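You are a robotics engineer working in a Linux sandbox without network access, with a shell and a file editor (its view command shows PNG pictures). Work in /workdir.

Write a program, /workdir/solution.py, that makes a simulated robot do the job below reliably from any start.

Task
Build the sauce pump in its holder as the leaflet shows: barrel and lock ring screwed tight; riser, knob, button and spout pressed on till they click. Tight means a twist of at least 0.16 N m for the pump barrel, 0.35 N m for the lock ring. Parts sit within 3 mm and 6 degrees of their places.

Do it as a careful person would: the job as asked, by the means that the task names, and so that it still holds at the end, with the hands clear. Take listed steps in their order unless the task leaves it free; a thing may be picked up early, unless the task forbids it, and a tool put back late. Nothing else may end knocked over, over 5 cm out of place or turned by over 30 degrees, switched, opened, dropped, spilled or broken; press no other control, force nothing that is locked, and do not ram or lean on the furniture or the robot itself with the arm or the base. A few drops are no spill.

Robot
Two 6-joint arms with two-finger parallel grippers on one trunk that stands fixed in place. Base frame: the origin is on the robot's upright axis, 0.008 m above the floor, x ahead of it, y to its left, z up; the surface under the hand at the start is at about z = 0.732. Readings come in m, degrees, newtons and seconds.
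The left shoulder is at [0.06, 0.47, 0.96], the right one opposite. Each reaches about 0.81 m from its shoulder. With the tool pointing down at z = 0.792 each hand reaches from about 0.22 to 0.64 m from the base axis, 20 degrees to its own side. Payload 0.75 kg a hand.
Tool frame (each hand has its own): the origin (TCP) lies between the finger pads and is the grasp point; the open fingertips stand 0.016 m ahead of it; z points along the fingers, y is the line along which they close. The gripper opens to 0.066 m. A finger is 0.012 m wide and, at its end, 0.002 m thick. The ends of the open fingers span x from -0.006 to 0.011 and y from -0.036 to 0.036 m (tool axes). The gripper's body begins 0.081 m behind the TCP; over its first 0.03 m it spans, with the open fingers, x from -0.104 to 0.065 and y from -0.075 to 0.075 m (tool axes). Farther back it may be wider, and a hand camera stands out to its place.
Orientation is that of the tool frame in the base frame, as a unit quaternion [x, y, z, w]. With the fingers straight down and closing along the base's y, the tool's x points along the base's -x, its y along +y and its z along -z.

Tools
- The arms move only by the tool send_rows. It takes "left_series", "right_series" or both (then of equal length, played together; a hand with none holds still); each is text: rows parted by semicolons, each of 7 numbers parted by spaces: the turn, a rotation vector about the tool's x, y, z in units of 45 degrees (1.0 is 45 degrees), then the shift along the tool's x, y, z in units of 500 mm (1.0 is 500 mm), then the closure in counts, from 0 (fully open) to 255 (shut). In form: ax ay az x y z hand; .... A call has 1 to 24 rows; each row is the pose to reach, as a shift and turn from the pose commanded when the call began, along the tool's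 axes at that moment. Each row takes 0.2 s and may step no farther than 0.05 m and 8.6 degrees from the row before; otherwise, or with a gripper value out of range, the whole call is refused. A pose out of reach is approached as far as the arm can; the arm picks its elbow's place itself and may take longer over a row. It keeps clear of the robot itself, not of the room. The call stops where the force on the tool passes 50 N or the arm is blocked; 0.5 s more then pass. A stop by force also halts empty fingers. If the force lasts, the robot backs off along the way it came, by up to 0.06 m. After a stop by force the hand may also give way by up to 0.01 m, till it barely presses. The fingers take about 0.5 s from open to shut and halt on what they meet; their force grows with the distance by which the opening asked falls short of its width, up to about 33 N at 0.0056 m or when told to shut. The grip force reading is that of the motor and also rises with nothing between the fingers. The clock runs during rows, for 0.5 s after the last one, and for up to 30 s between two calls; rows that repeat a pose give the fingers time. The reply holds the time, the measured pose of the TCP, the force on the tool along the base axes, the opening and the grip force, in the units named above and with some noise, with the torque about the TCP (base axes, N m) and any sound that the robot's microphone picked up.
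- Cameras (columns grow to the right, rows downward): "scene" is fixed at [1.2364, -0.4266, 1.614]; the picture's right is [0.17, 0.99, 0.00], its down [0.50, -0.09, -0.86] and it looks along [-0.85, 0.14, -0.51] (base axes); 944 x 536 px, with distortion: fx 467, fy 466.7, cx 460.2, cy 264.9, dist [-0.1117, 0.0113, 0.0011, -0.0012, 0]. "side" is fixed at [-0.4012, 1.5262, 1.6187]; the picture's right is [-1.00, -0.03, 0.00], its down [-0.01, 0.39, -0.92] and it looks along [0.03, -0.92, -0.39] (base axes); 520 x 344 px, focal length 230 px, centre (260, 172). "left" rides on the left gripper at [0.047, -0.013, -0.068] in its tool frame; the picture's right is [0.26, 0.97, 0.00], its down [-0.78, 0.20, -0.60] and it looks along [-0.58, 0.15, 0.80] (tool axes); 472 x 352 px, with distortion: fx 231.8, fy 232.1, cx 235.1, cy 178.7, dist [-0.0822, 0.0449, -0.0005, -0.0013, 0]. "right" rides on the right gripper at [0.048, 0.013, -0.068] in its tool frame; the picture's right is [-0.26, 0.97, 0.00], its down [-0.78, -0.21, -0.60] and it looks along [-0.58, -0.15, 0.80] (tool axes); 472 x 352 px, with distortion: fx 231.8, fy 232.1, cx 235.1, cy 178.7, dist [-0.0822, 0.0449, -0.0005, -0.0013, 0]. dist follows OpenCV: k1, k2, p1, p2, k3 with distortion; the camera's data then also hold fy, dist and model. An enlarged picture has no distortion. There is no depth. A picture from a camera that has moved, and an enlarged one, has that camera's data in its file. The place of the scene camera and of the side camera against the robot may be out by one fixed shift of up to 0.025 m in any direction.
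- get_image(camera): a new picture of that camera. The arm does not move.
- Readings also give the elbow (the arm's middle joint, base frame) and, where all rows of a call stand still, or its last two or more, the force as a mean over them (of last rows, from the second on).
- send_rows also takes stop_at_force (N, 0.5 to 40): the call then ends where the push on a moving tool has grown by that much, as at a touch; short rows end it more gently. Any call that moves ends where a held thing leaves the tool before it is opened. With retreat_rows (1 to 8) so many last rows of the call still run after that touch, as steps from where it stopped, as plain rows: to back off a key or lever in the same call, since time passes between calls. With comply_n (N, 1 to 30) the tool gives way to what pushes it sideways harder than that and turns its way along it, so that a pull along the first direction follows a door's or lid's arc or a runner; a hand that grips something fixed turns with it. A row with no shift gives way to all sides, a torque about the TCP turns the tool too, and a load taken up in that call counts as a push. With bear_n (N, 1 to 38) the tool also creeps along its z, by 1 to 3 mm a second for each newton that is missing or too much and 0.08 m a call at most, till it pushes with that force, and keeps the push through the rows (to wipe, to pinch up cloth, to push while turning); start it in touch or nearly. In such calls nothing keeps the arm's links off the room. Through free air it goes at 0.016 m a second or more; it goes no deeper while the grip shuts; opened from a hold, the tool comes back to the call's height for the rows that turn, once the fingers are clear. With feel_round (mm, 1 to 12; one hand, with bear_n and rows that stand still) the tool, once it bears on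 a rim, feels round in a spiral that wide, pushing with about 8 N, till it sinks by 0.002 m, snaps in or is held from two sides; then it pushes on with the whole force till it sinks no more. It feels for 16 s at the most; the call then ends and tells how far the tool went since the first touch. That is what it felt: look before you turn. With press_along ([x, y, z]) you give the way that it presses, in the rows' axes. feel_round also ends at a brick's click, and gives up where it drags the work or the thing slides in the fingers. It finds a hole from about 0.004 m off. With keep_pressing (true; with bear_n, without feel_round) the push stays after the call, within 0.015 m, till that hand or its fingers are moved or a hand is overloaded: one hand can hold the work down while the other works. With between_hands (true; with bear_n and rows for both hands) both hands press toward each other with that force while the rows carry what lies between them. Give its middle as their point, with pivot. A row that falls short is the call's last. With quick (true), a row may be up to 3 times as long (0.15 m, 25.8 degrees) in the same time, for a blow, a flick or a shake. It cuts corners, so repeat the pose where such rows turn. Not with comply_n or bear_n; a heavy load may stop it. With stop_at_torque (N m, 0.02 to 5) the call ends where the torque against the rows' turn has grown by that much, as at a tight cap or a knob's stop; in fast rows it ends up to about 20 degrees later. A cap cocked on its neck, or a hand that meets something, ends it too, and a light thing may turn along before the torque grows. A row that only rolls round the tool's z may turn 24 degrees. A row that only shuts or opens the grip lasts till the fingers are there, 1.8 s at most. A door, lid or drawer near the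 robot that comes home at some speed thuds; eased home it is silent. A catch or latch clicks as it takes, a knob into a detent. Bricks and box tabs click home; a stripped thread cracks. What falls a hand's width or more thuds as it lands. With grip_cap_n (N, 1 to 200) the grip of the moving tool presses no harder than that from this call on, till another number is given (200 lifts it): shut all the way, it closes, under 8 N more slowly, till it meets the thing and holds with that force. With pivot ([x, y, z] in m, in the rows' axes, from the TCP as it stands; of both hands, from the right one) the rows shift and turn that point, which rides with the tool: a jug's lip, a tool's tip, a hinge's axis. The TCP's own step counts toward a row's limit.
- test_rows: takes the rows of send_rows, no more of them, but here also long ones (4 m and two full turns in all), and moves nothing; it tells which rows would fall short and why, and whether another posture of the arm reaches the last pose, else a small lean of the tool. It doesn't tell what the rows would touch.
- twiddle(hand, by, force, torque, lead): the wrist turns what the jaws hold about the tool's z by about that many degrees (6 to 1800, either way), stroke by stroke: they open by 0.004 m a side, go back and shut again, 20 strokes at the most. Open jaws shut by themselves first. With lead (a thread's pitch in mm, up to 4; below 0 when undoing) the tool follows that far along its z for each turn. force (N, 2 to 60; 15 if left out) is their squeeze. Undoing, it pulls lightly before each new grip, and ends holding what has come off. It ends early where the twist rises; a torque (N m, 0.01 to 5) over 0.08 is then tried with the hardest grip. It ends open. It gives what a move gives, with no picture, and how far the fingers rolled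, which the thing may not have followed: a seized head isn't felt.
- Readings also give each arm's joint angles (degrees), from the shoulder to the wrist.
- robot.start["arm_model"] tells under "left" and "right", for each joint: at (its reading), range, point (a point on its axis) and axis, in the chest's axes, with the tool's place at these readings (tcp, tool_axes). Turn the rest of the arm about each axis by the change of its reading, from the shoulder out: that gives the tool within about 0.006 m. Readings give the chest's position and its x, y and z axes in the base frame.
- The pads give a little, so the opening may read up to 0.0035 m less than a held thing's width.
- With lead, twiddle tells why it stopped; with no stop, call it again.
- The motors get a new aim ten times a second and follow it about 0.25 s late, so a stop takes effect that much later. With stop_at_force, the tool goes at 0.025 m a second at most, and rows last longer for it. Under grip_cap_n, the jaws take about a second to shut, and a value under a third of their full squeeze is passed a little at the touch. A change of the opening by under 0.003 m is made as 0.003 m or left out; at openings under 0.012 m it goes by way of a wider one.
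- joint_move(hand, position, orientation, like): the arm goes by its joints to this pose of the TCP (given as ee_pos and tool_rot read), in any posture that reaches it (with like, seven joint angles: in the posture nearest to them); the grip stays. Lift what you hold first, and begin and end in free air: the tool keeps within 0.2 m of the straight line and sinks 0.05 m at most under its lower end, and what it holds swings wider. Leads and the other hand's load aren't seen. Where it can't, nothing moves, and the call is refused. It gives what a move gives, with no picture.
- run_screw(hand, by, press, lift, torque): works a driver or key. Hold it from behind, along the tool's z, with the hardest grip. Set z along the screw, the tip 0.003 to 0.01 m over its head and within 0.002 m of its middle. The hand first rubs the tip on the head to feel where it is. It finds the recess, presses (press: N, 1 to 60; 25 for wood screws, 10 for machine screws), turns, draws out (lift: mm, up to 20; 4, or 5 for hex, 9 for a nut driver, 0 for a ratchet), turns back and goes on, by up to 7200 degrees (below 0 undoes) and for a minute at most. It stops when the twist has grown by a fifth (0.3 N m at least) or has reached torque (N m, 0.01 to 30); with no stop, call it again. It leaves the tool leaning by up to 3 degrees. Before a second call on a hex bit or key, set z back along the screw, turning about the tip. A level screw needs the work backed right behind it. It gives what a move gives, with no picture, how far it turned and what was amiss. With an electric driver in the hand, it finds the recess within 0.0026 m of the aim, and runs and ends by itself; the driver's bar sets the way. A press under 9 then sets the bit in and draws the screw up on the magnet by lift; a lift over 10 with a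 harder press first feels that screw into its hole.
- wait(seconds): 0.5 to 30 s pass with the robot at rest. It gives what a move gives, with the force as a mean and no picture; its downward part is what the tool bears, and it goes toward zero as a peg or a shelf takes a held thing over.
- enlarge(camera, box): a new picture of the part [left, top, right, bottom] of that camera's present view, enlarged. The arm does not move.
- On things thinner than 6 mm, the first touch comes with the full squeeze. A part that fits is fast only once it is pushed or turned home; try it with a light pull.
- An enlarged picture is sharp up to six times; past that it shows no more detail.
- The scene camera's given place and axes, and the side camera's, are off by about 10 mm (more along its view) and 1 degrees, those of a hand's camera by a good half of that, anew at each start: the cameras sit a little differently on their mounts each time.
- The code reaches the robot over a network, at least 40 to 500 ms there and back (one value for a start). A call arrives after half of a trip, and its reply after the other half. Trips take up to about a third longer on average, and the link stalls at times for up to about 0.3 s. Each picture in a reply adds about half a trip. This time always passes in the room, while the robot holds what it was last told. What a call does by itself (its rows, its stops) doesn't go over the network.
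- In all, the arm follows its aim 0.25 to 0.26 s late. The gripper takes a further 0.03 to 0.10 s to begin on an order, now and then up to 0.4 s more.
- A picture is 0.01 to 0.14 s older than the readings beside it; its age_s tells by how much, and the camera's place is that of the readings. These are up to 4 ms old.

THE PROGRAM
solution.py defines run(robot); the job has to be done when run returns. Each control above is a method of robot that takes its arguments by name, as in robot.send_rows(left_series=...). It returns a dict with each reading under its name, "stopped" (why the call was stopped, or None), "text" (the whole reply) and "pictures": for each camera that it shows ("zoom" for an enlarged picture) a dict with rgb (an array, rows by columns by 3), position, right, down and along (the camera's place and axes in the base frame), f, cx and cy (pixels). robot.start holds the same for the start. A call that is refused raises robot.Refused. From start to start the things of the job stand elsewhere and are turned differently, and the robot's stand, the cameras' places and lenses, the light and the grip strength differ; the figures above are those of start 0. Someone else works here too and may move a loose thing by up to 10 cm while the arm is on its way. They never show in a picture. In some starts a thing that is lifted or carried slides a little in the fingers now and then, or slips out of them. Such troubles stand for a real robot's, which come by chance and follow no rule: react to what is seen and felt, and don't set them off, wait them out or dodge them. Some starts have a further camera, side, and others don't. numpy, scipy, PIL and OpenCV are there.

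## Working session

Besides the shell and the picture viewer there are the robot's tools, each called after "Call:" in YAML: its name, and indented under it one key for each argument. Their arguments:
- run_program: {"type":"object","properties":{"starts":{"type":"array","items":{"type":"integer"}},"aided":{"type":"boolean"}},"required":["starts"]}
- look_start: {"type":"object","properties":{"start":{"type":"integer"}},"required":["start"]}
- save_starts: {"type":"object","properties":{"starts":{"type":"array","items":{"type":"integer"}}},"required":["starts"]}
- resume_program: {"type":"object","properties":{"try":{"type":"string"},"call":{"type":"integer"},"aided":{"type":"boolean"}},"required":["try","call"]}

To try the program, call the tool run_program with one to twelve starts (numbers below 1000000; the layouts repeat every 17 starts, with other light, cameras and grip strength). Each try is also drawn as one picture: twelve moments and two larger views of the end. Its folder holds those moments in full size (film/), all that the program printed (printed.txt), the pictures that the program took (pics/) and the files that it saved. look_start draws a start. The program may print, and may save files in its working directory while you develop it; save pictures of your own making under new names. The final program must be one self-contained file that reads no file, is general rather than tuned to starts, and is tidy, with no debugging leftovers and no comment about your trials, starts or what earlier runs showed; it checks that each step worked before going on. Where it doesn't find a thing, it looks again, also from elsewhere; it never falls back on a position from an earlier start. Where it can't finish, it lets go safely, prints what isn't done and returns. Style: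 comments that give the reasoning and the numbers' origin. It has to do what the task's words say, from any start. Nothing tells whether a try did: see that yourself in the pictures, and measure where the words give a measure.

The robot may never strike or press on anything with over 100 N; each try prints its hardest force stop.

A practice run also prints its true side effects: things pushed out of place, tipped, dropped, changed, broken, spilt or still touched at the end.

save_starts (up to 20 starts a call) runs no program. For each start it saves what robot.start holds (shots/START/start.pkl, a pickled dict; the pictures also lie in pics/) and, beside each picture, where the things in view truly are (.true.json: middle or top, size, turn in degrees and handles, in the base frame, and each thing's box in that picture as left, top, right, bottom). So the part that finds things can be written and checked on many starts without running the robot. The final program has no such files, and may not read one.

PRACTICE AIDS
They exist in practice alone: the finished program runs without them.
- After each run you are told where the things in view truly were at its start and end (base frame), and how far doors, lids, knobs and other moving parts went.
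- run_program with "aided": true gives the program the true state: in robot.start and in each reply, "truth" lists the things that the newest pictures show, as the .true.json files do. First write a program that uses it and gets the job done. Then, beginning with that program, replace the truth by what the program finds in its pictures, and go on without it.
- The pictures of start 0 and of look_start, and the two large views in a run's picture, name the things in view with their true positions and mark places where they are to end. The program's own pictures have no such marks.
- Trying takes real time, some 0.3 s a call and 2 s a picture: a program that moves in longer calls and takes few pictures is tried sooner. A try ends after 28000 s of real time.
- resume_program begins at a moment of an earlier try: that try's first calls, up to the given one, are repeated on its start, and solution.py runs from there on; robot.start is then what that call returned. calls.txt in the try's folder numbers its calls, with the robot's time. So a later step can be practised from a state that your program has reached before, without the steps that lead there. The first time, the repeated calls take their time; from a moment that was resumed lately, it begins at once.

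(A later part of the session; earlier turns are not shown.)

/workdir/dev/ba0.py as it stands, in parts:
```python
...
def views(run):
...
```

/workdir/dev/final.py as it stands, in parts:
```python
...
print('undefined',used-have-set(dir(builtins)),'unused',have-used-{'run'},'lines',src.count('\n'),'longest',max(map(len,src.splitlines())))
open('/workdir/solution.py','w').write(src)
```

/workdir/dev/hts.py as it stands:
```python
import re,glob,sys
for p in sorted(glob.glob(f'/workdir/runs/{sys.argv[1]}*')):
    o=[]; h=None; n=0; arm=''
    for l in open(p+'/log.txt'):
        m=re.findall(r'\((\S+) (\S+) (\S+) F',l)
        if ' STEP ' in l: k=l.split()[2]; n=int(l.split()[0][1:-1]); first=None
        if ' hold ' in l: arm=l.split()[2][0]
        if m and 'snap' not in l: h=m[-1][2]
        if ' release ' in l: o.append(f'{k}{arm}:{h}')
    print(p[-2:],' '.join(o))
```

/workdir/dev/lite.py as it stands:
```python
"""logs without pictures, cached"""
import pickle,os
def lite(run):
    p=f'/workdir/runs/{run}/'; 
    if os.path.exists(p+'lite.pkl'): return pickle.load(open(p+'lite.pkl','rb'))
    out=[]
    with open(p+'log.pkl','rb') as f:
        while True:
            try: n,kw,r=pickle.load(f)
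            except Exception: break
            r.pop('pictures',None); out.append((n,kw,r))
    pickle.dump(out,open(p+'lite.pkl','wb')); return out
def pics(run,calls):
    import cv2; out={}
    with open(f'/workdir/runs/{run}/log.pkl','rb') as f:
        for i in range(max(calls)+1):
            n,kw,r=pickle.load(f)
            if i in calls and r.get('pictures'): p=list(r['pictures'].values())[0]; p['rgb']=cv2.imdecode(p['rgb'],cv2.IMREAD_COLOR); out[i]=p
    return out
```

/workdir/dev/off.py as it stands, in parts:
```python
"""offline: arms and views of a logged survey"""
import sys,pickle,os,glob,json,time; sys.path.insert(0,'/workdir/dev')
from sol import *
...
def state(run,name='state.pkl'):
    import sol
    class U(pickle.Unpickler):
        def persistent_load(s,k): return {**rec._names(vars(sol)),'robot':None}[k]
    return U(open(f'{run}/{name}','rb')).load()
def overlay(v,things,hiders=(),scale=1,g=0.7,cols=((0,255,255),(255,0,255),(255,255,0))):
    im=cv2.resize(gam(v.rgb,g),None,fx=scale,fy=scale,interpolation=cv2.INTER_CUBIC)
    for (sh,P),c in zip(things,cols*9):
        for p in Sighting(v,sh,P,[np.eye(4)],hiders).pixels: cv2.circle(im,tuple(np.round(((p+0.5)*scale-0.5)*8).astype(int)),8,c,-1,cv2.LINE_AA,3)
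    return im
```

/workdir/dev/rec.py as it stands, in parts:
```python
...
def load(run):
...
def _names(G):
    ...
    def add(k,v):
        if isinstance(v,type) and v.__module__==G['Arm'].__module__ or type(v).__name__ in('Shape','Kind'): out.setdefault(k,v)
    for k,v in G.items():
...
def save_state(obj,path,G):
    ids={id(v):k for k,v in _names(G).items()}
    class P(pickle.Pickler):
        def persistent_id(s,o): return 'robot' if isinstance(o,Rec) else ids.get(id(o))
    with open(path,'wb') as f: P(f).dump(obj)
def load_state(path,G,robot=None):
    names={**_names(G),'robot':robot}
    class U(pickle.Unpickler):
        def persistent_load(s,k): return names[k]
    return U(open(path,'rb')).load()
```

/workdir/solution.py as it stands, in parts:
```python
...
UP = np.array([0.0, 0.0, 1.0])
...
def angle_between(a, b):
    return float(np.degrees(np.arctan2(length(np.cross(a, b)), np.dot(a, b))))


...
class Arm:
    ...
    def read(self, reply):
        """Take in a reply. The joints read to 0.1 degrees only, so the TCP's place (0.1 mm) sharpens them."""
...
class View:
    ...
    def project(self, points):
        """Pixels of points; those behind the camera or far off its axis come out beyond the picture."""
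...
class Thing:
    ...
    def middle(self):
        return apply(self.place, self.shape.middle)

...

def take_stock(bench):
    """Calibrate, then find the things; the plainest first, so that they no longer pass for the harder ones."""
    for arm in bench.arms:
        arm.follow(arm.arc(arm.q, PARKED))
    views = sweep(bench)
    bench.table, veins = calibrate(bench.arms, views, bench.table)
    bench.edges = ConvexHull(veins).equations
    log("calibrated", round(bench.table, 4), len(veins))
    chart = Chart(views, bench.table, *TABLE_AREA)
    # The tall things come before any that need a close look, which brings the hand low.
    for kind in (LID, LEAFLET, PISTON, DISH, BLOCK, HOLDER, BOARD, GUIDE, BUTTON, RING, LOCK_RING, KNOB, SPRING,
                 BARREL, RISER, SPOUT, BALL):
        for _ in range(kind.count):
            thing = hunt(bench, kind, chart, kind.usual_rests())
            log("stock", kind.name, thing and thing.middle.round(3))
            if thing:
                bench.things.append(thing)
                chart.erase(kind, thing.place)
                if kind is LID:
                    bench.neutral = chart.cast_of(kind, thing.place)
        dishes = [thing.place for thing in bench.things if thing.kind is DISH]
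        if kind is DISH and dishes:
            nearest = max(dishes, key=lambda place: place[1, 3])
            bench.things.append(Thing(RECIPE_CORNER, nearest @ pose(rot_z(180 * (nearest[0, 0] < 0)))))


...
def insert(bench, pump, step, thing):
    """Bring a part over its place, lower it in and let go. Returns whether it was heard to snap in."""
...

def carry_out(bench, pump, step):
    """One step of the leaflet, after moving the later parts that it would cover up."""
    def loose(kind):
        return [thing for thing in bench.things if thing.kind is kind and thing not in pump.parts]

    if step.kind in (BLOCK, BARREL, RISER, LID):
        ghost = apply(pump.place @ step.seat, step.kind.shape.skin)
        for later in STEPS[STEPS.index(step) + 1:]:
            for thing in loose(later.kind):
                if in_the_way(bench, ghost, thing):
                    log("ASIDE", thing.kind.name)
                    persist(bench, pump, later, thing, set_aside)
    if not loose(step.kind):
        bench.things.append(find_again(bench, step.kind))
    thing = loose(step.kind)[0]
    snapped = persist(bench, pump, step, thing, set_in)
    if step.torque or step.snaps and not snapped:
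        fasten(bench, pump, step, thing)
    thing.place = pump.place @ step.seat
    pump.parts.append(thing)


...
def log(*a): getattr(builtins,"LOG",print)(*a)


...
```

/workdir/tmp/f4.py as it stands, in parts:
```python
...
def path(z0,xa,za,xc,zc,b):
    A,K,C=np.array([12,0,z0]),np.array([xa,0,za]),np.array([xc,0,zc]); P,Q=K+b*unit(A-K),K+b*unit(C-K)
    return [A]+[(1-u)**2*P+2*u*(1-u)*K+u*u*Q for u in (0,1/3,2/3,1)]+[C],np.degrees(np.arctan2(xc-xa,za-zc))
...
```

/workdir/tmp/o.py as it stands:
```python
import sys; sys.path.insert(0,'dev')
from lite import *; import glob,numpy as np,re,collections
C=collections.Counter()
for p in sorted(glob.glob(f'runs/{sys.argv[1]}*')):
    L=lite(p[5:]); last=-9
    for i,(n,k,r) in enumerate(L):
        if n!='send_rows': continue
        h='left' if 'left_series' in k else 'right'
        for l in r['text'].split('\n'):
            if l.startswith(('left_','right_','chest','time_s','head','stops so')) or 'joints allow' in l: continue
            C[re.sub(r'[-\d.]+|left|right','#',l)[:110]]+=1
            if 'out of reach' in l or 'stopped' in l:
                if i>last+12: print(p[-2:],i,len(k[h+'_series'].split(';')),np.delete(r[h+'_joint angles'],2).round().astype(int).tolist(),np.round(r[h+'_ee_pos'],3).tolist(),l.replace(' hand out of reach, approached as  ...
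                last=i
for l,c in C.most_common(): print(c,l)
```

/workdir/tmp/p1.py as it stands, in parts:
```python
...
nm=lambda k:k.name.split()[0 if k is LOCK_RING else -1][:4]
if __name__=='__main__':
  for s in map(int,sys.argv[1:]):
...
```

View /workdir/tmp/a.png

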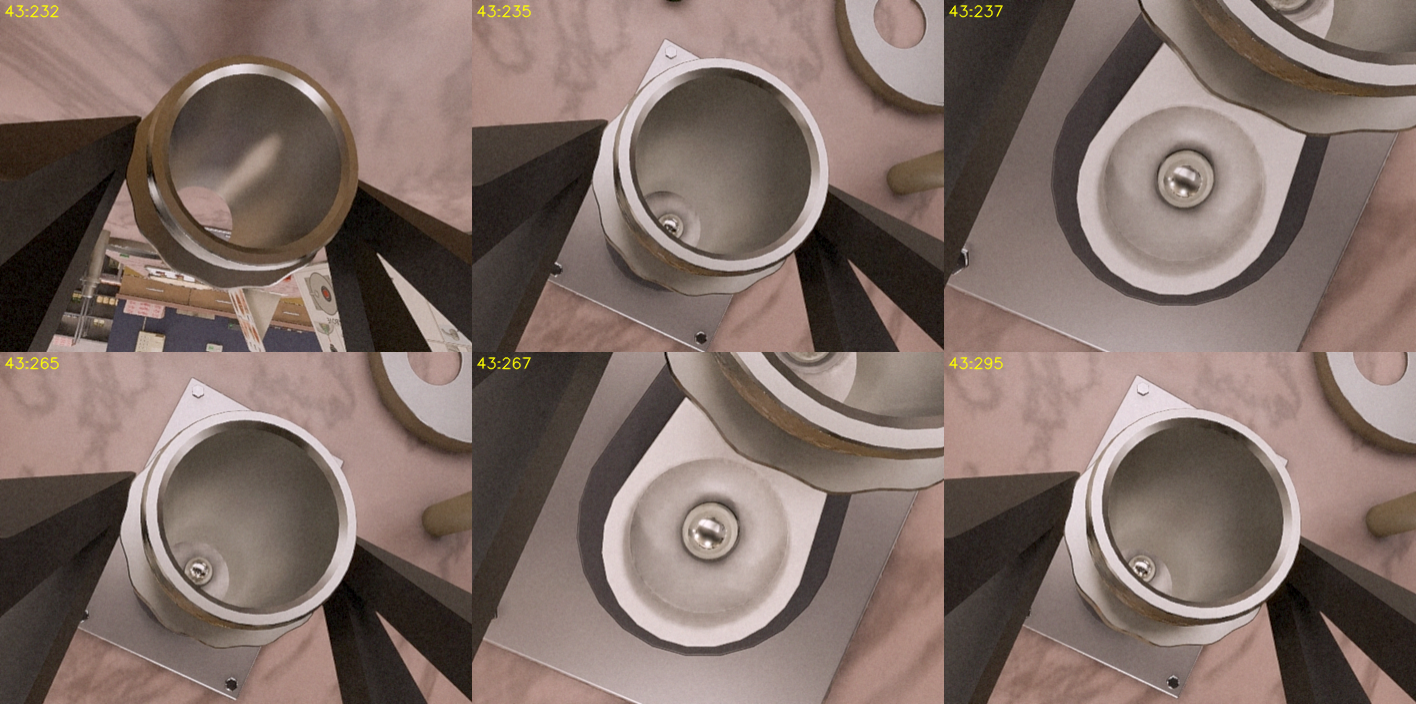

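```bash
cd /workdir && cat > dev/replay.py <<'EOF'
"""dev/replay.py RUN call call ...: replays the run's own program on its log, saves the bench before the call after each as at<call>.pkl"""
import sys,time,re,os,builtins,pickle,cv2; sys.path.insert(0,'/workdir/dev')
import rec
class Done(BaseException): pass
class Fake(rec.Rec):
    class Refused(Exception): pass
    def __init__(s,p,first,last,hook):
        s.f=open(p+'/log.pkl','rb'); s.calls=-1; s.last=last; s.hook=hook; s.latest=[]; s.now=0
        while s.calls<first: n,s.start=s.next(s.calls==first-1)
    def next(s,decode=True):
        n,k,r=pickle.load(s.f); s.calls+=1; s.latest=r.get('truth') or s.latest
        for pic in (r.get('pictures') or {}).values() if decode else (): pic['rgb']=cv2.imdecode(pic['rgb'],cv2.IMREAD_COLOR)
        return n,r
    def __getattr__(s,name):
        def f(**kw):
            s.hook(s.calls)
            if s.calls>=s.last: raise Done
            n,r=s.next(); assert n==name,(s.calls,n,name); return r
        return f
def replay(run,calls,patch=None,first=None):
    p='/workdir/runs/'+run; G={'__name__':'old'}; exec(open(p+'/solution.py').read(),G); builtins.LOG=lambda *a:None
    cps=[(int(m[1]),m[2]) for m in re.finditer(r'\[(\d+)\] checkpoint (\w+)',open(p+'/log.txt').read()) if int(m[1])<=(min(calls) if first is None else first)]
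    def hook(n):
        if n in calls and not patch:
            for t in b.things:
                for v in t.views: v.__dict__.pop('edges',None)
            rec.save_state(dict(b=b,truth=R.latest,calls=n),f'{p}/at{n}.pkl',G)
    R=G['REC']=Fake(p,cps[-1][0] if cps else 0,max(calls),hook)
    if patch: patch(G,R)
    try:
        if cps: b=rec.load_state(f'{p}/{cps[-1][1]}.pkl',G,R)['b']; k=0 if cps[-1][1]=='stock' else int(cps[-1][1][1:])+1
        else: b=G['Bench'](R); G['take_stock'](b); k=0
        if not hasattr(b,'pump'): b.pump=G['Pump'](b)
        for s in G['STEPS'][k:]: G['carry_out'](b,b.pump,s)
    except Done: pass
    except Exception as e: print(run,'replay ended',R.calls,repr(e))
if __name__=='__main__': replay(sys.argv[1],[int(a) for a in sys.argv[2:]])
EOF
cat > tmp/balls.py <<'EOF'
import sys; sys.path.insert(0,'/workdir/dev')
from replay import *; import numpy as np
for run in sys.argv[1:]:
    out=[]
    def patch(G,R):
        old=G['Bench'].measure
        def measure(self,thing,spread,count=2):
            share=old(self,thing,spread,count)
            if thing.kind is G['BALL']:
                true=any(np.linalg.norm(x['centre']-thing.middle)<.008 for x in R.latest if 'ball' in x['name']); crops=[]
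                for v in thing.views[-count:]:
                    c=v.project(thing.middle); r=.008*v.focal[0]/((thing.middle-v.eye)@v.place[:3,2])
                    g=np.stack(np.meshgrid(*[np.linspace(-1.5,1.5,96)]*2),-1)*r+c; crops.append(G['sample'](v.rgb,g))
                out.append((run,R.calls,true,share,crops))
            return share
        G['Bench'].measure=measure
    m=re.search(r'\[(\d+)\] (STEP 3|END)',open(f'runs/044_start{run}/log.txt').read())
    replay('044_start'+run,[int(m[1])],patch,0); pickle.dump(out,open(f'tmp/balls_{run}.pkl','wb'))
EOF
export OMP_NUM_THREADS=1; (python3 tmp/balls.py 40 46 44 47 41 48 43 45 53 55 > tmp/balls.log 2>&1 &) ; python3 dev/replay.py 044_start43 232 235 265 295 343 378; tail -8 dev/off.py; cat > tmp/t.py <<'EOF'
import sys; sys.path.insert(0,'dev')
from off import *
ims=[]
for n in (232,235,295):
    S=state('runs/044_start43',f'at{n}.pkl'); b=S['b']; t=b.held; v=t.views[-1]
    print([ (x['centre'],x['tilt']) for x in S['truth'] if 'barrel' in x['name']],t.middle.round(4),angle_between(t.place[:3,2],UP))
    ims.append(overlay(v,[(t.shape,t.place)],scale=2)[80:640,200:780])
cv2.imwrite('tmp/a.png',np.hstack(ims)[...,::-1])
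EOF
python3 tmp/t.py
```

```text
pump barrel: it does not go in
pump barrel: it does not go in
pump barrel: it does not go in
pump barrel: it does not go in
    class U(pickle.Unpickler):
        def persistent_load(s,k): return {**rec._names(vars(sol)),'robot':None}[k]
    return U(open(f'{run}/{name}','rb')).load()
def overlay(v,things,hiders=(),scale=1,g=0.7,cols=((0,255,255),(255,0,255),(255,255,0))):
    im=cv2.resize(gam(v.rgb,g),None,fx=scale,fy=scale,interpolation=cv2.INTER_CUBIC)
    for (sh,P),c in zip(things,cols*9):
        for p in Sighting(v,sh,P,[np.eye(4)],hiders).pixels: cv2.circle(im,tuple(np.round(((p+0.5)*scale-0.5)*8).astype(int)),8,c,-1,cv2.LINE_AA,3)
    return im
[([0.478, 0.287, 0.787], 86)] [0.4818 0.2841 0.7836] 80.81879625860492
[([0.463, -0.05, 0.847], 5)] [ 0.4609 -0.0556  0.8473] 0.5821014165416353
[([0.459, -0.045, 0.841], 8)] [ 0.4571 -0.0507  0.8412] 2.8404440567126557
```

View /workdir/tmp/a.png

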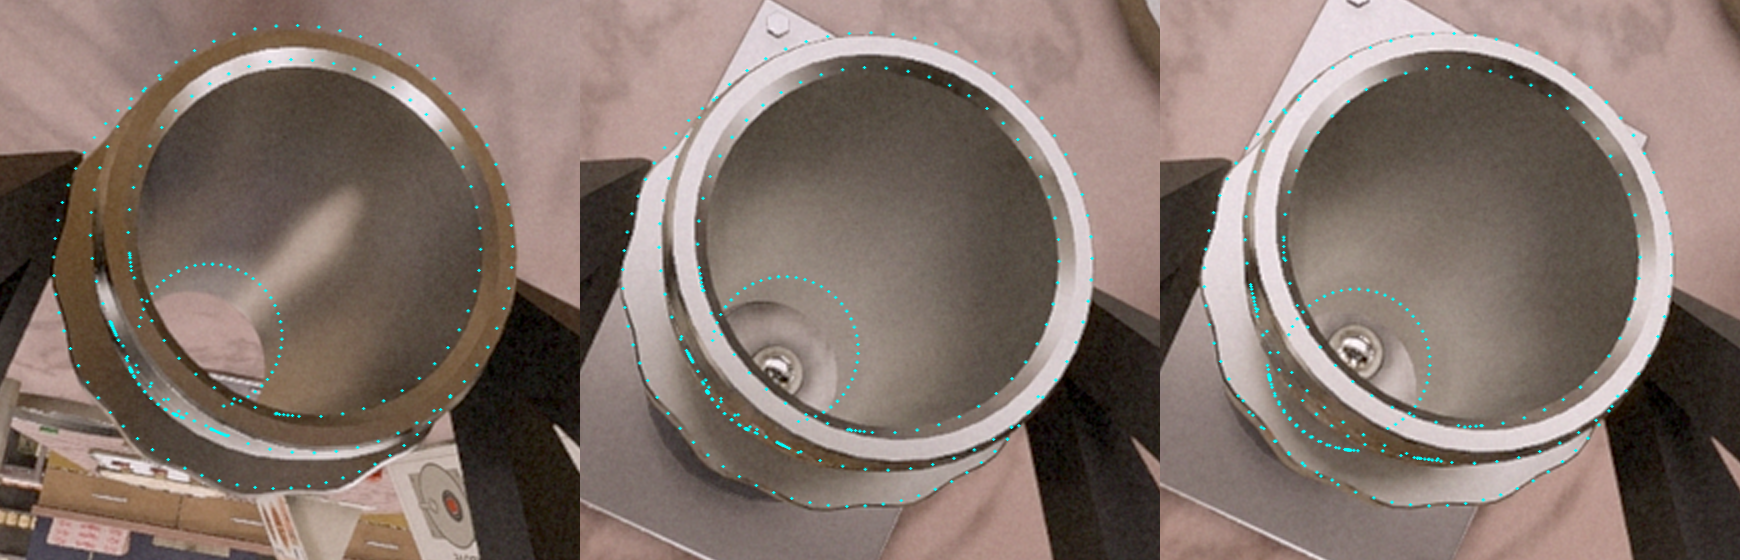

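```bash
cd /workdir && wc -l src/*.py && cat tmp/balls.log | tail -20; ls tmp/balls_* ; free -m; ps aux | grep python | head
```

```text
   110 src/a_geometry.py
   266 src/b_arm.py
    64 src/c_view.py
    95 src/d_calibrate.py
   179 src/e_shapes.py
   139 src/f_parts.py
    20 src/g_gripper.py
   124 src/h_fit.py
   195 src/i_find.py
   177 src/j_bench.py
   152 src/k_search.py
   219 src/l_plan.py
   222 src/m_handle.py
   385 src/n_build.py
  2347 total
tmp/balls_40.pkl
tmp/balls_41.pkl
tmp/balls_42.pkl
tmp/balls_43.pkl
tmp/balls_44.pkl
tmp/balls_45.pkl
tmp/balls_46.pkl
tmp/balls_47.pkl
tmp/balls_48.pkl
tmp/balls_53.pkl
tmp/balls_55.pkl
               total        used        free      shared  buff/cache   available
Mem:            3984         670        1603          13        1941        3314
Swap:              0           0           0
agent     7068  0.0  0.0   4320  2632 ?        S    14:16   0:00 grep python
```

```bash
cd /workdir && cat src/a_geometry.py src/b_arm.py
```

```text
import itertools
from collections import namedtuple
from functools import cache, cached_property
from heapq import heappop, heappush
from operator import itemgetter

import cv2
import numpy as np
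from scipy.spatial import ConvexHull, cKDTree
from scipy.spatial.distance import cdist
from scipy.spatial.transform import Rotation

# Lengths are in metres and poses are 4 x 4 matrices in the base frame, unless a name says otherwise.
MM = 0.001
UP = np.array([0.0, 0.0, 1.0])


class Trouble(Exception):
    """A step did not work out."""


class Lost(Trouble):
    """A part is not where it was thought to be."""


class Unseen(Trouble):
    """A spot is out of the cameras' reach."""


# ---------------------------------------------------------------- geometry

def rot(vector):
    return cv2.Rodrigues(np.asarray(vector, float))[0]


def rotvec(matrix):
    return Rotation.from_matrix(matrix).as_rotvec()


def rot_x(degrees):
    return rot([np.radians(degrees), 0, 0])


def rot_y(degrees):
    return rot([0, np.radians(degrees), 0])


def rot_z(degrees):
    return rot([0, 0, np.radians(degrees)])


def pose(rotation=np.eye(3), position=(0, 0, 0)):
    result = np.eye(4)
    result[:3, :3], result[:3, 3] = rotation, position
    return result


def inverse(frame):
    return pose(frame[:3, :3].T, -frame[:3, :3].T @ frame[:3, 3])


def apply(frame, points):
    return np.asarray(points) @ frame[:3, :3].T + frame[:3, 3]


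def shifted(frame, shift):
    return pose(frame[:3, :3], frame[:3, 3] + shift)


def turned(frame, rotation, about):
    return pose(rotation @ frame[:3, :3], about + rotation @ (frame[:3, 3] - about))


def drawn_back(tool, by):
    return tool @ pose(position=[0, 0, -by])


def unit(vectors):
    return vectors / np.maximum(np.linalg.norm(vectors, axis=-1, keepdims=True), 1e-12)


def length(vector):
    return float(np.linalg.norm(vector))


def angle_between(a, b):
    return float(np.degrees(np.arctan2(length(np.cross(a, b)), np.dot(a, b))))


def bearing(vector):
    return float(np.degrees(np.arctan2(vector[1], vector[0])))


def wrap(degrees):
    return (degrees + 180) % 360 - 180


def between(start, end, share):
    turn = rotvec(start[:3, :3].T @ end[:3, :3])
    return pose(start[:3, :3] @ rot(turn * share), start[:3, 3] + share * (end[:3, 3] - start[:3, 3]))


def distance(a, b):
    """Metres and degrees between two poses."""
    return length(a[:3, 3] - b[:3, 3]), np.degrees(length(rotvec(a[:3, :3].T @ b[:3, :3])))


def tool_pose(position, heading, lean, roll=0):
    """Fingers pointing down, then leant so that their tips point toward the heading."""
    return pose(rot_z(heading) @ rot_y(-lean) @ np.diag([-1.0, 1.0, -1.0]) @ rot_z(roll), position)


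# ---------------------------------------------------------------- arms

# Link lengths and joint ranges as in robot.start["arm_model"], whose third joint is a dummy.
JOINTS = [0, 1, 3, 4, 5, 6]
UPPER_ARM = np.array([0.06, 0.0, 0.30])
FOREARM, HAND = 0.30, 0.1997
# The ranges are narrowed to stay clear of the stretched elbow and the straight wrist.
LOWEST = np.radians([-120, -70, 24, -110, 10, -173])
HIGHEST = np.radians([120, 69.7, 165, 110, 122, 173])
PLATFORM_EDGE = (0.21, 0.845)  # x and z: the robot keeps the hands this far from the platform that it stands on
FULL_GAP = 0.066
STIFFNESS = np.array([150, 290, 370, 80, 135, 18])  # N m a radian, measured against the fixed holder
EASE = (0.5, 0.33, 0.22, 0.16, 0.12, 0.09, 0.06, 0.03, 0)
HEAVY = 1.3  # kg m: from this moment on the shoulder's motor lifts only slowly, and from about 1.45 not at all


def levers(q):
    """How far out from the shoulder the elbow, the wrist and the TCP are."""
    _, shoulder, elbow, forearm, wrist, _ = np.moveaxis(q, -1, 0)
    out, up = np.sin(shoulder + elbow), np.cos(shoulder + elbow)
    return np.cumsum([UPPER_ARM[0] * np.cos(shoulder) + UPPER_ARM[2] * np.sin(shoulder), FOREARM * out,
                      HAND * (np.cos(wrist) * out + np.sin(wrist) * np.cos(forearm) * up)], axis=0)


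def burden(q, load):
    """The moment on the shoulder, with the arm's own mass lumped at these three points."""
    return np.tensordot([0.8, 1.0, 0.45 + load], levers(q), 1)


class Arm:
    """One arm. Poses and joints given to it are true ones: its calibration turns them into the motors' terms."""

    def __init__(self, robot, name):
        self.robot, self.name = robot, name
        self.side = 1 if name == "left" else -1
        self.shoulder = np.array([0.06, 0.47 * self.side, 0.96])
        self.offset = np.zeros(6)
        self.closure = self.snaps = self.load = 0
        self.read(robot.start)
        self.aim, self.doubt, self.stickiness = self.motors.copy(), np.full(6, 8.0), np.ones(6)
        self.given_mount = inverse(self.forward(self.motors)) @ given_place(robot.start["pictures"][name])
        self.mount = self.given_mount
        self.lens = robot.start["pictures"][name]

    def chain(self, q):
        """The tool's pose, and a point on each joint's axis and its direction. The left arm mirrors the right."""
        s = -self.side
        r = rot([0, 0, s * q[0]])
        axes = [s * UP, r[:, 1], r[:, 1]]
        r = r @ rot([0, q[1], 0])
        elbow = self.shoulder + r @ UPPER_ARM
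        r = r @ rot([0, q[2] - np.pi / 2, 0])
        wrist = elbow + FOREARM * r[:, 0]
        axes.append(s * r[:, 0])
        r = r @ rot([s * q[3], 0, 0])
        axes.append(r[:, 1])
        r = r @ rot([0, q[4], 0])
        axes.append(s * r[:, 0])
        r = r @ rot([s * q[5], 0, 0])
        tool = pose(np.column_stack([-r[:, 2], r[:, 1], r[:, 0]]), wrist + HAND * r[:, 0])
        return tool, np.array([self.shoulder, self.shoulder, elbow, wrist, wrist, wrist]), np.array(axes)

    def forward(self, q):
        return self.chain(q)[0]

    def solve(self, tools):
        """Joints (elbow up, wrist bent down) for one pose or a stack of them, and whether the arm can take them."""
        tools = np.asarray(tools)
        reach = tools[..., :3, 3] - HAND * tools[..., :3, 2] - self.shoulder
        heading = np.arctan2(reach[..., 1], reach[..., 0])
        out, span = np.hypot(reach[..., 0], reach[..., 1]), np.linalg.norm(reach, axis=-1)
        upper, crank = length(UPPER_ARM), np.arctan2(UPPER_ARM[0], UPPER_ARM[2])
        bend = np.arccos(np.clip((span ** 2 - upper ** 2 - FOREARM ** 2) / (2 * upper * FOREARM), -1, 1))
        rise = np.arctan2(FOREARM * np.sin(bend), upper + FOREARM * np.cos(bend))
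        q1, q2 = np.arctan2(out, reach[..., 2]) - rise - crank, bend + crank
        pitch = q1 + q2 - np.pi / 2
        along = np.stack([np.cos(heading) * np.cos(pitch), np.sin(heading) * np.cos(pitch), -np.sin(pitch)], -1)
        across = np.stack([-np.sin(heading), np.cos(heading), 0 * heading], -1)
        normal = np.cross(along, across)
        x, y, z = (tools[..., :3, k] for k in range(3))
        q3 = np.arctan2((z * across).sum(-1), -(z * normal).sum(-1))
        q4 = np.arccos(np.clip((z * along).sum(-1), -1, 1))
        q5 = np.arctan2((y * along).sum(-1), -(x * along).sum(-1))
        s = -self.side
        q = np.stack([s * heading, q1, q2, s * q3, q4, s * q5], -1)
        corners = tools[..., 0:3:2, :3] @ HAND_BODY.points.T + tools[..., 0:3:2, 3:]
        clear = np.any(corners > np.c_[list(PLATFORM_EDGE)], axis=-2).all(-1)
        return q, clear & (self.overshoot(q) < 0)

    def overshoot(self, q):
        """How far a posture lies beyond the joints' ranges."""
        return np.maximum(LOWEST + self.offset - q, q - self.offset - HIGHEST).max(-1)

    def reaches(self, tools):
        return bool(np.all(self.solve(tools)[1]))

    def postures(self, tools):
        """Joints for poses that were planned to be in range, and may since have shifted a little."""
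        q = self.solve(tools)[0]
        if np.any(self.overshoot(q) > np.radians(5)):
            raise Trouble("the arm does not reach there")
        return q

    def inward(self, point):
        return unit((self.shoulder - point) * [1, 1, 0])

    @property
    def q(self):
        return self.motors + self.offset

    @property
    def tool(self):
        return self.forward(self.q)

    def read(self, reply):
        """Take in a reply. The joints read to 0.1 degrees only, so the TCP's place (0.1 mm) sharpens them."""
        self.reply = reply
        coarse = np.radians(np.array(reply[self.name + "_joint angles"])[JOINTS])
        tool, points, axes = self.chain(coarse)
        lever = np.cross(axes, tool[:3, 3] - points).T
        miss = np.array(reply[self.name + "_ee_pos"]) - tool[:3, 3]
        self.motors = coarse + lever.T @ np.linalg.solve(lever @ lever.T + 0.02 * np.eye(3), miss)
        self.gap = reply[self.name + "_finger_gap"]
        self.force = np.array(reply[self.name + "_ft_force"])
        self.moment = np.array(reply[self.name + "_moment"])
        self.snaps += any(sound in str(reply.get("heard")) for sound in ("snap", "click"))

    def friction(self, q):
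        """How far each joint sags beyond its aim, and how far friction makes it drag behind.

        Measured on both arms. The shoulder's figures grow with the wrist's distance and with the load.
        """
        reach = levers(q) @ [0, 1, 1.05 * self.load]
        return (np.radians([0, 2.4 * reach + 0.13, 0.4 + 0.55 * self.load, 0, 0, 0]),
                np.radians([0.16, 1.2 * reach + 0.52, 0.35, 0.17, 0.2, 0.2]) * self.stickiness)

    def steps(self, start, end):
        """Aims from start to end, halved until each is within what a row may step."""
        shift, turn = distance(self.forward(start), self.forward(end))
        if shift < 0.048 and turn < 8.3:
            return [end]
        return self.steps(start, (start + end) / 2) + self.steps((start + end) / 2, end)

    def send(self, aims):
        """Play aims as rows."""
        rows = [row for start, end in zip([self.aim, *aims], aims) for row in self.steps(start, end)]
        for first in range(0, len(rows), 24):
            origin, text = inverse(self.forward(self.aim)), []
            for aim in rows[first:first + 24]:
                step = origin @ self.forward(aim)
                numbers = np.r_[np.degrees(rotvec(step[:3, :3])) / 45, step[:3, 3] / 0.5]
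                text.append(" ".join(f"{n:.5f}" for n in numbers) + f" {self.closure}")
            self.aim = aim
            self.read(self.robot.send_rows(**{self.name + "_series": ";".join(text)}))
            if self.reply["stopped"]:
                self.aim, self.doubt = self.motors.copy(), np.full(6, 8.0)
                if "left the tool" in self.reply["stopped"]:
                    raise Lost("it slipped out of the fingers")
                raise Trouble("the arm met something")

    def lead(self, path):
        """Aims that take the joints through postures against their friction, and how far each last turns one way."""
        aims, last, run = [], self.motors, np.zeros(6)
        for q in np.asarray(path) - self.offset:
            sag, drag = self.friction(q)
            step = np.where(np.abs(q - last) > np.radians(0.03), q - last, 0)
            last, run = last + step, np.where(step * run < 0, 0, run) + step
            aims.append(q - sag + drag * np.clip(run / np.radians(0.15), -1, 1))
        return aims, run

    def paced(self, path):
        """The path in steps that the shoulder keeps up with; if it falls far behind, the robot stops as if blocked."""
        result = [self.q]
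        for q in path:
            pace = np.radians(max(18 * (HEAVY - burden(q, self.load)), 0.35))
            result.extend(np.linspace(result[-1], q, int(max(result[-1][1] - q[1], 0) / pace) + 2)[1:])
        return result[1:]

    def follow(self, path, ease=False):
        """Go through postures in free air."""
        path = self.paced(path)
        aims, run = self.lead(path)
        step = path[-1] - (path[-2] if len(path) > 1 else self.q)
        # Ending in tiny steps halves the scatter. After a fast end the wrist needs a little longer to arrive.
        tail = EASE if ease else [0] * int(min(1 + np.degrees(np.abs(step).max()) / 2, 3))
        self.send(aims[:-1] + [aims[-1] - share * step for share in tail])
        self.learn(np.sign(run) * (np.abs(run) > np.radians(0.6)))

    def bear(self, tools, force, point=(0, 0, 0)):
        """Go through poses in touch with the work, pushing a point of the tool down.

        Each joint is wound up by its own share of the load. Aiming lower instead would also push the work sideways.
        """
        path = self.postures(tools)
        aims = self.lead(path)[0]
        for aim, q in zip(aims, path):
            tool, joints, axes = self.chain(q)
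            torques = -force * np.cross(axes, apply(tool, point) - joints)[:, 2]
            if force:
                sag, drag = self.friction(q)
                aim[1] = q[1] - self.offset[1] - sag[1] + drag[1]
            aim += torques / STIFFNESS
        self.send(aims)

    def learn(self, ways):
        """Correct the aim and the friction: a joint that was just moved one way trails by exactly its drag."""
        sag, drag = self.friction(self.motors)
        lead = self.motors - sag - self.aim
        miss = np.where(ways, lead + ways * drag, lead - np.clip(lead, -drag, drag))
        gain = self.doubt / (self.doubt + 1)
        self.aim = self.aim + gain * miss
        self.stickiness = np.clip(self.stickiness * (1 - 0.15 * (1 - gain) * ways * miss / drag), 0.5, 1.6)
        self.doubt = np.where(ways, self.doubt * (1 - gain) + 0.25, self.doubt)

    def line(self, start, goal, step=0.03):
        shift, turn = distance(start, goal)
        count = int(max(shift / step, turn / 7)) + 1
        return self.postures([between(start, goal, (k + 1) / count) for k in range(count)])

    def arc(self, start, goal, step=0.04):
        """Postures from start to goal with all joints turning evenly, which never leaves their ranges."""
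        coarse = [self.forward(start + (goal - start) * k / 8) for k in range(9)]
        shift, turn = np.max([distance(a, b) for a, b in zip(coarse, coarse[1:])], axis=0) * 8
        count = int(max(shift / step, turn / 7.5)) + 1
        return np.array([start + (goal - start) * (k + 1) / count for k in range(count)])

    def move(self, goal, step=0.03):
        self.follow(self.line(self.tool, goal, step))

    def settle(self, goal, way, tolerance, point=(0, 0, 0), tries=5):
        """Come to a pose along a way, and come again while a point of the tool misses by more than tolerance.

        Each move lands about a millimetre off by chance, and a small correction would not overcome the friction.
        """
        path = self.line(self.tool, goal, 5 * MM)
        for _ in range(tries):
            self.follow(path, True)
            miss = apply(self.tool, point) - apply(goal, point)
            log("  settle", miss / MM)
            if length(miss - 0.5 * (miss @ way) * way) < tolerance:
                break
            path, tolerance = self.solve([shifted(goal, -back * MM * way) for back in (12, 12, 7, 3, 0)])[0], 1.15 * tolerance

    def want_gap(self, gap):
        self.closure = int(round(255 * (1 - np.clip(gap / FULL_GAP, 0, 1))))

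    def set_gap(self, gap):
        self.want_gap(gap)
        self.send([self.aim])

    def picture(self):
        return View(self.robot.get_image(camera=self.name)["pictures"][self.name], self)

    def close_up(self, points, margin=1.15):
        """An enlarged picture that just holds these points, or a plain one if they are spread widely."""
        plain = View(self.lens, self, self.motors)
        pixels, size = plain.project(points), np.array(plain.rgb.shape[1::-1])
        low, high = np.clip(pixels.min(0), 0, size), np.clip(pixels.max(0), 0, size)
        half = size / 2 * max(margin * np.max((high - low) / size), 1 / 6)
        if half[0] > 0.42 * size[0]:
            return self.picture()
        middle = np.clip((low + high) / 2, half, size - half)
        box = [int(round(n)) for n in np.r_[middle - half, middle + half]]
        return View(self.robot.enlarge(camera=self.name, box=box)["pictures"]["zoom"], self)
```

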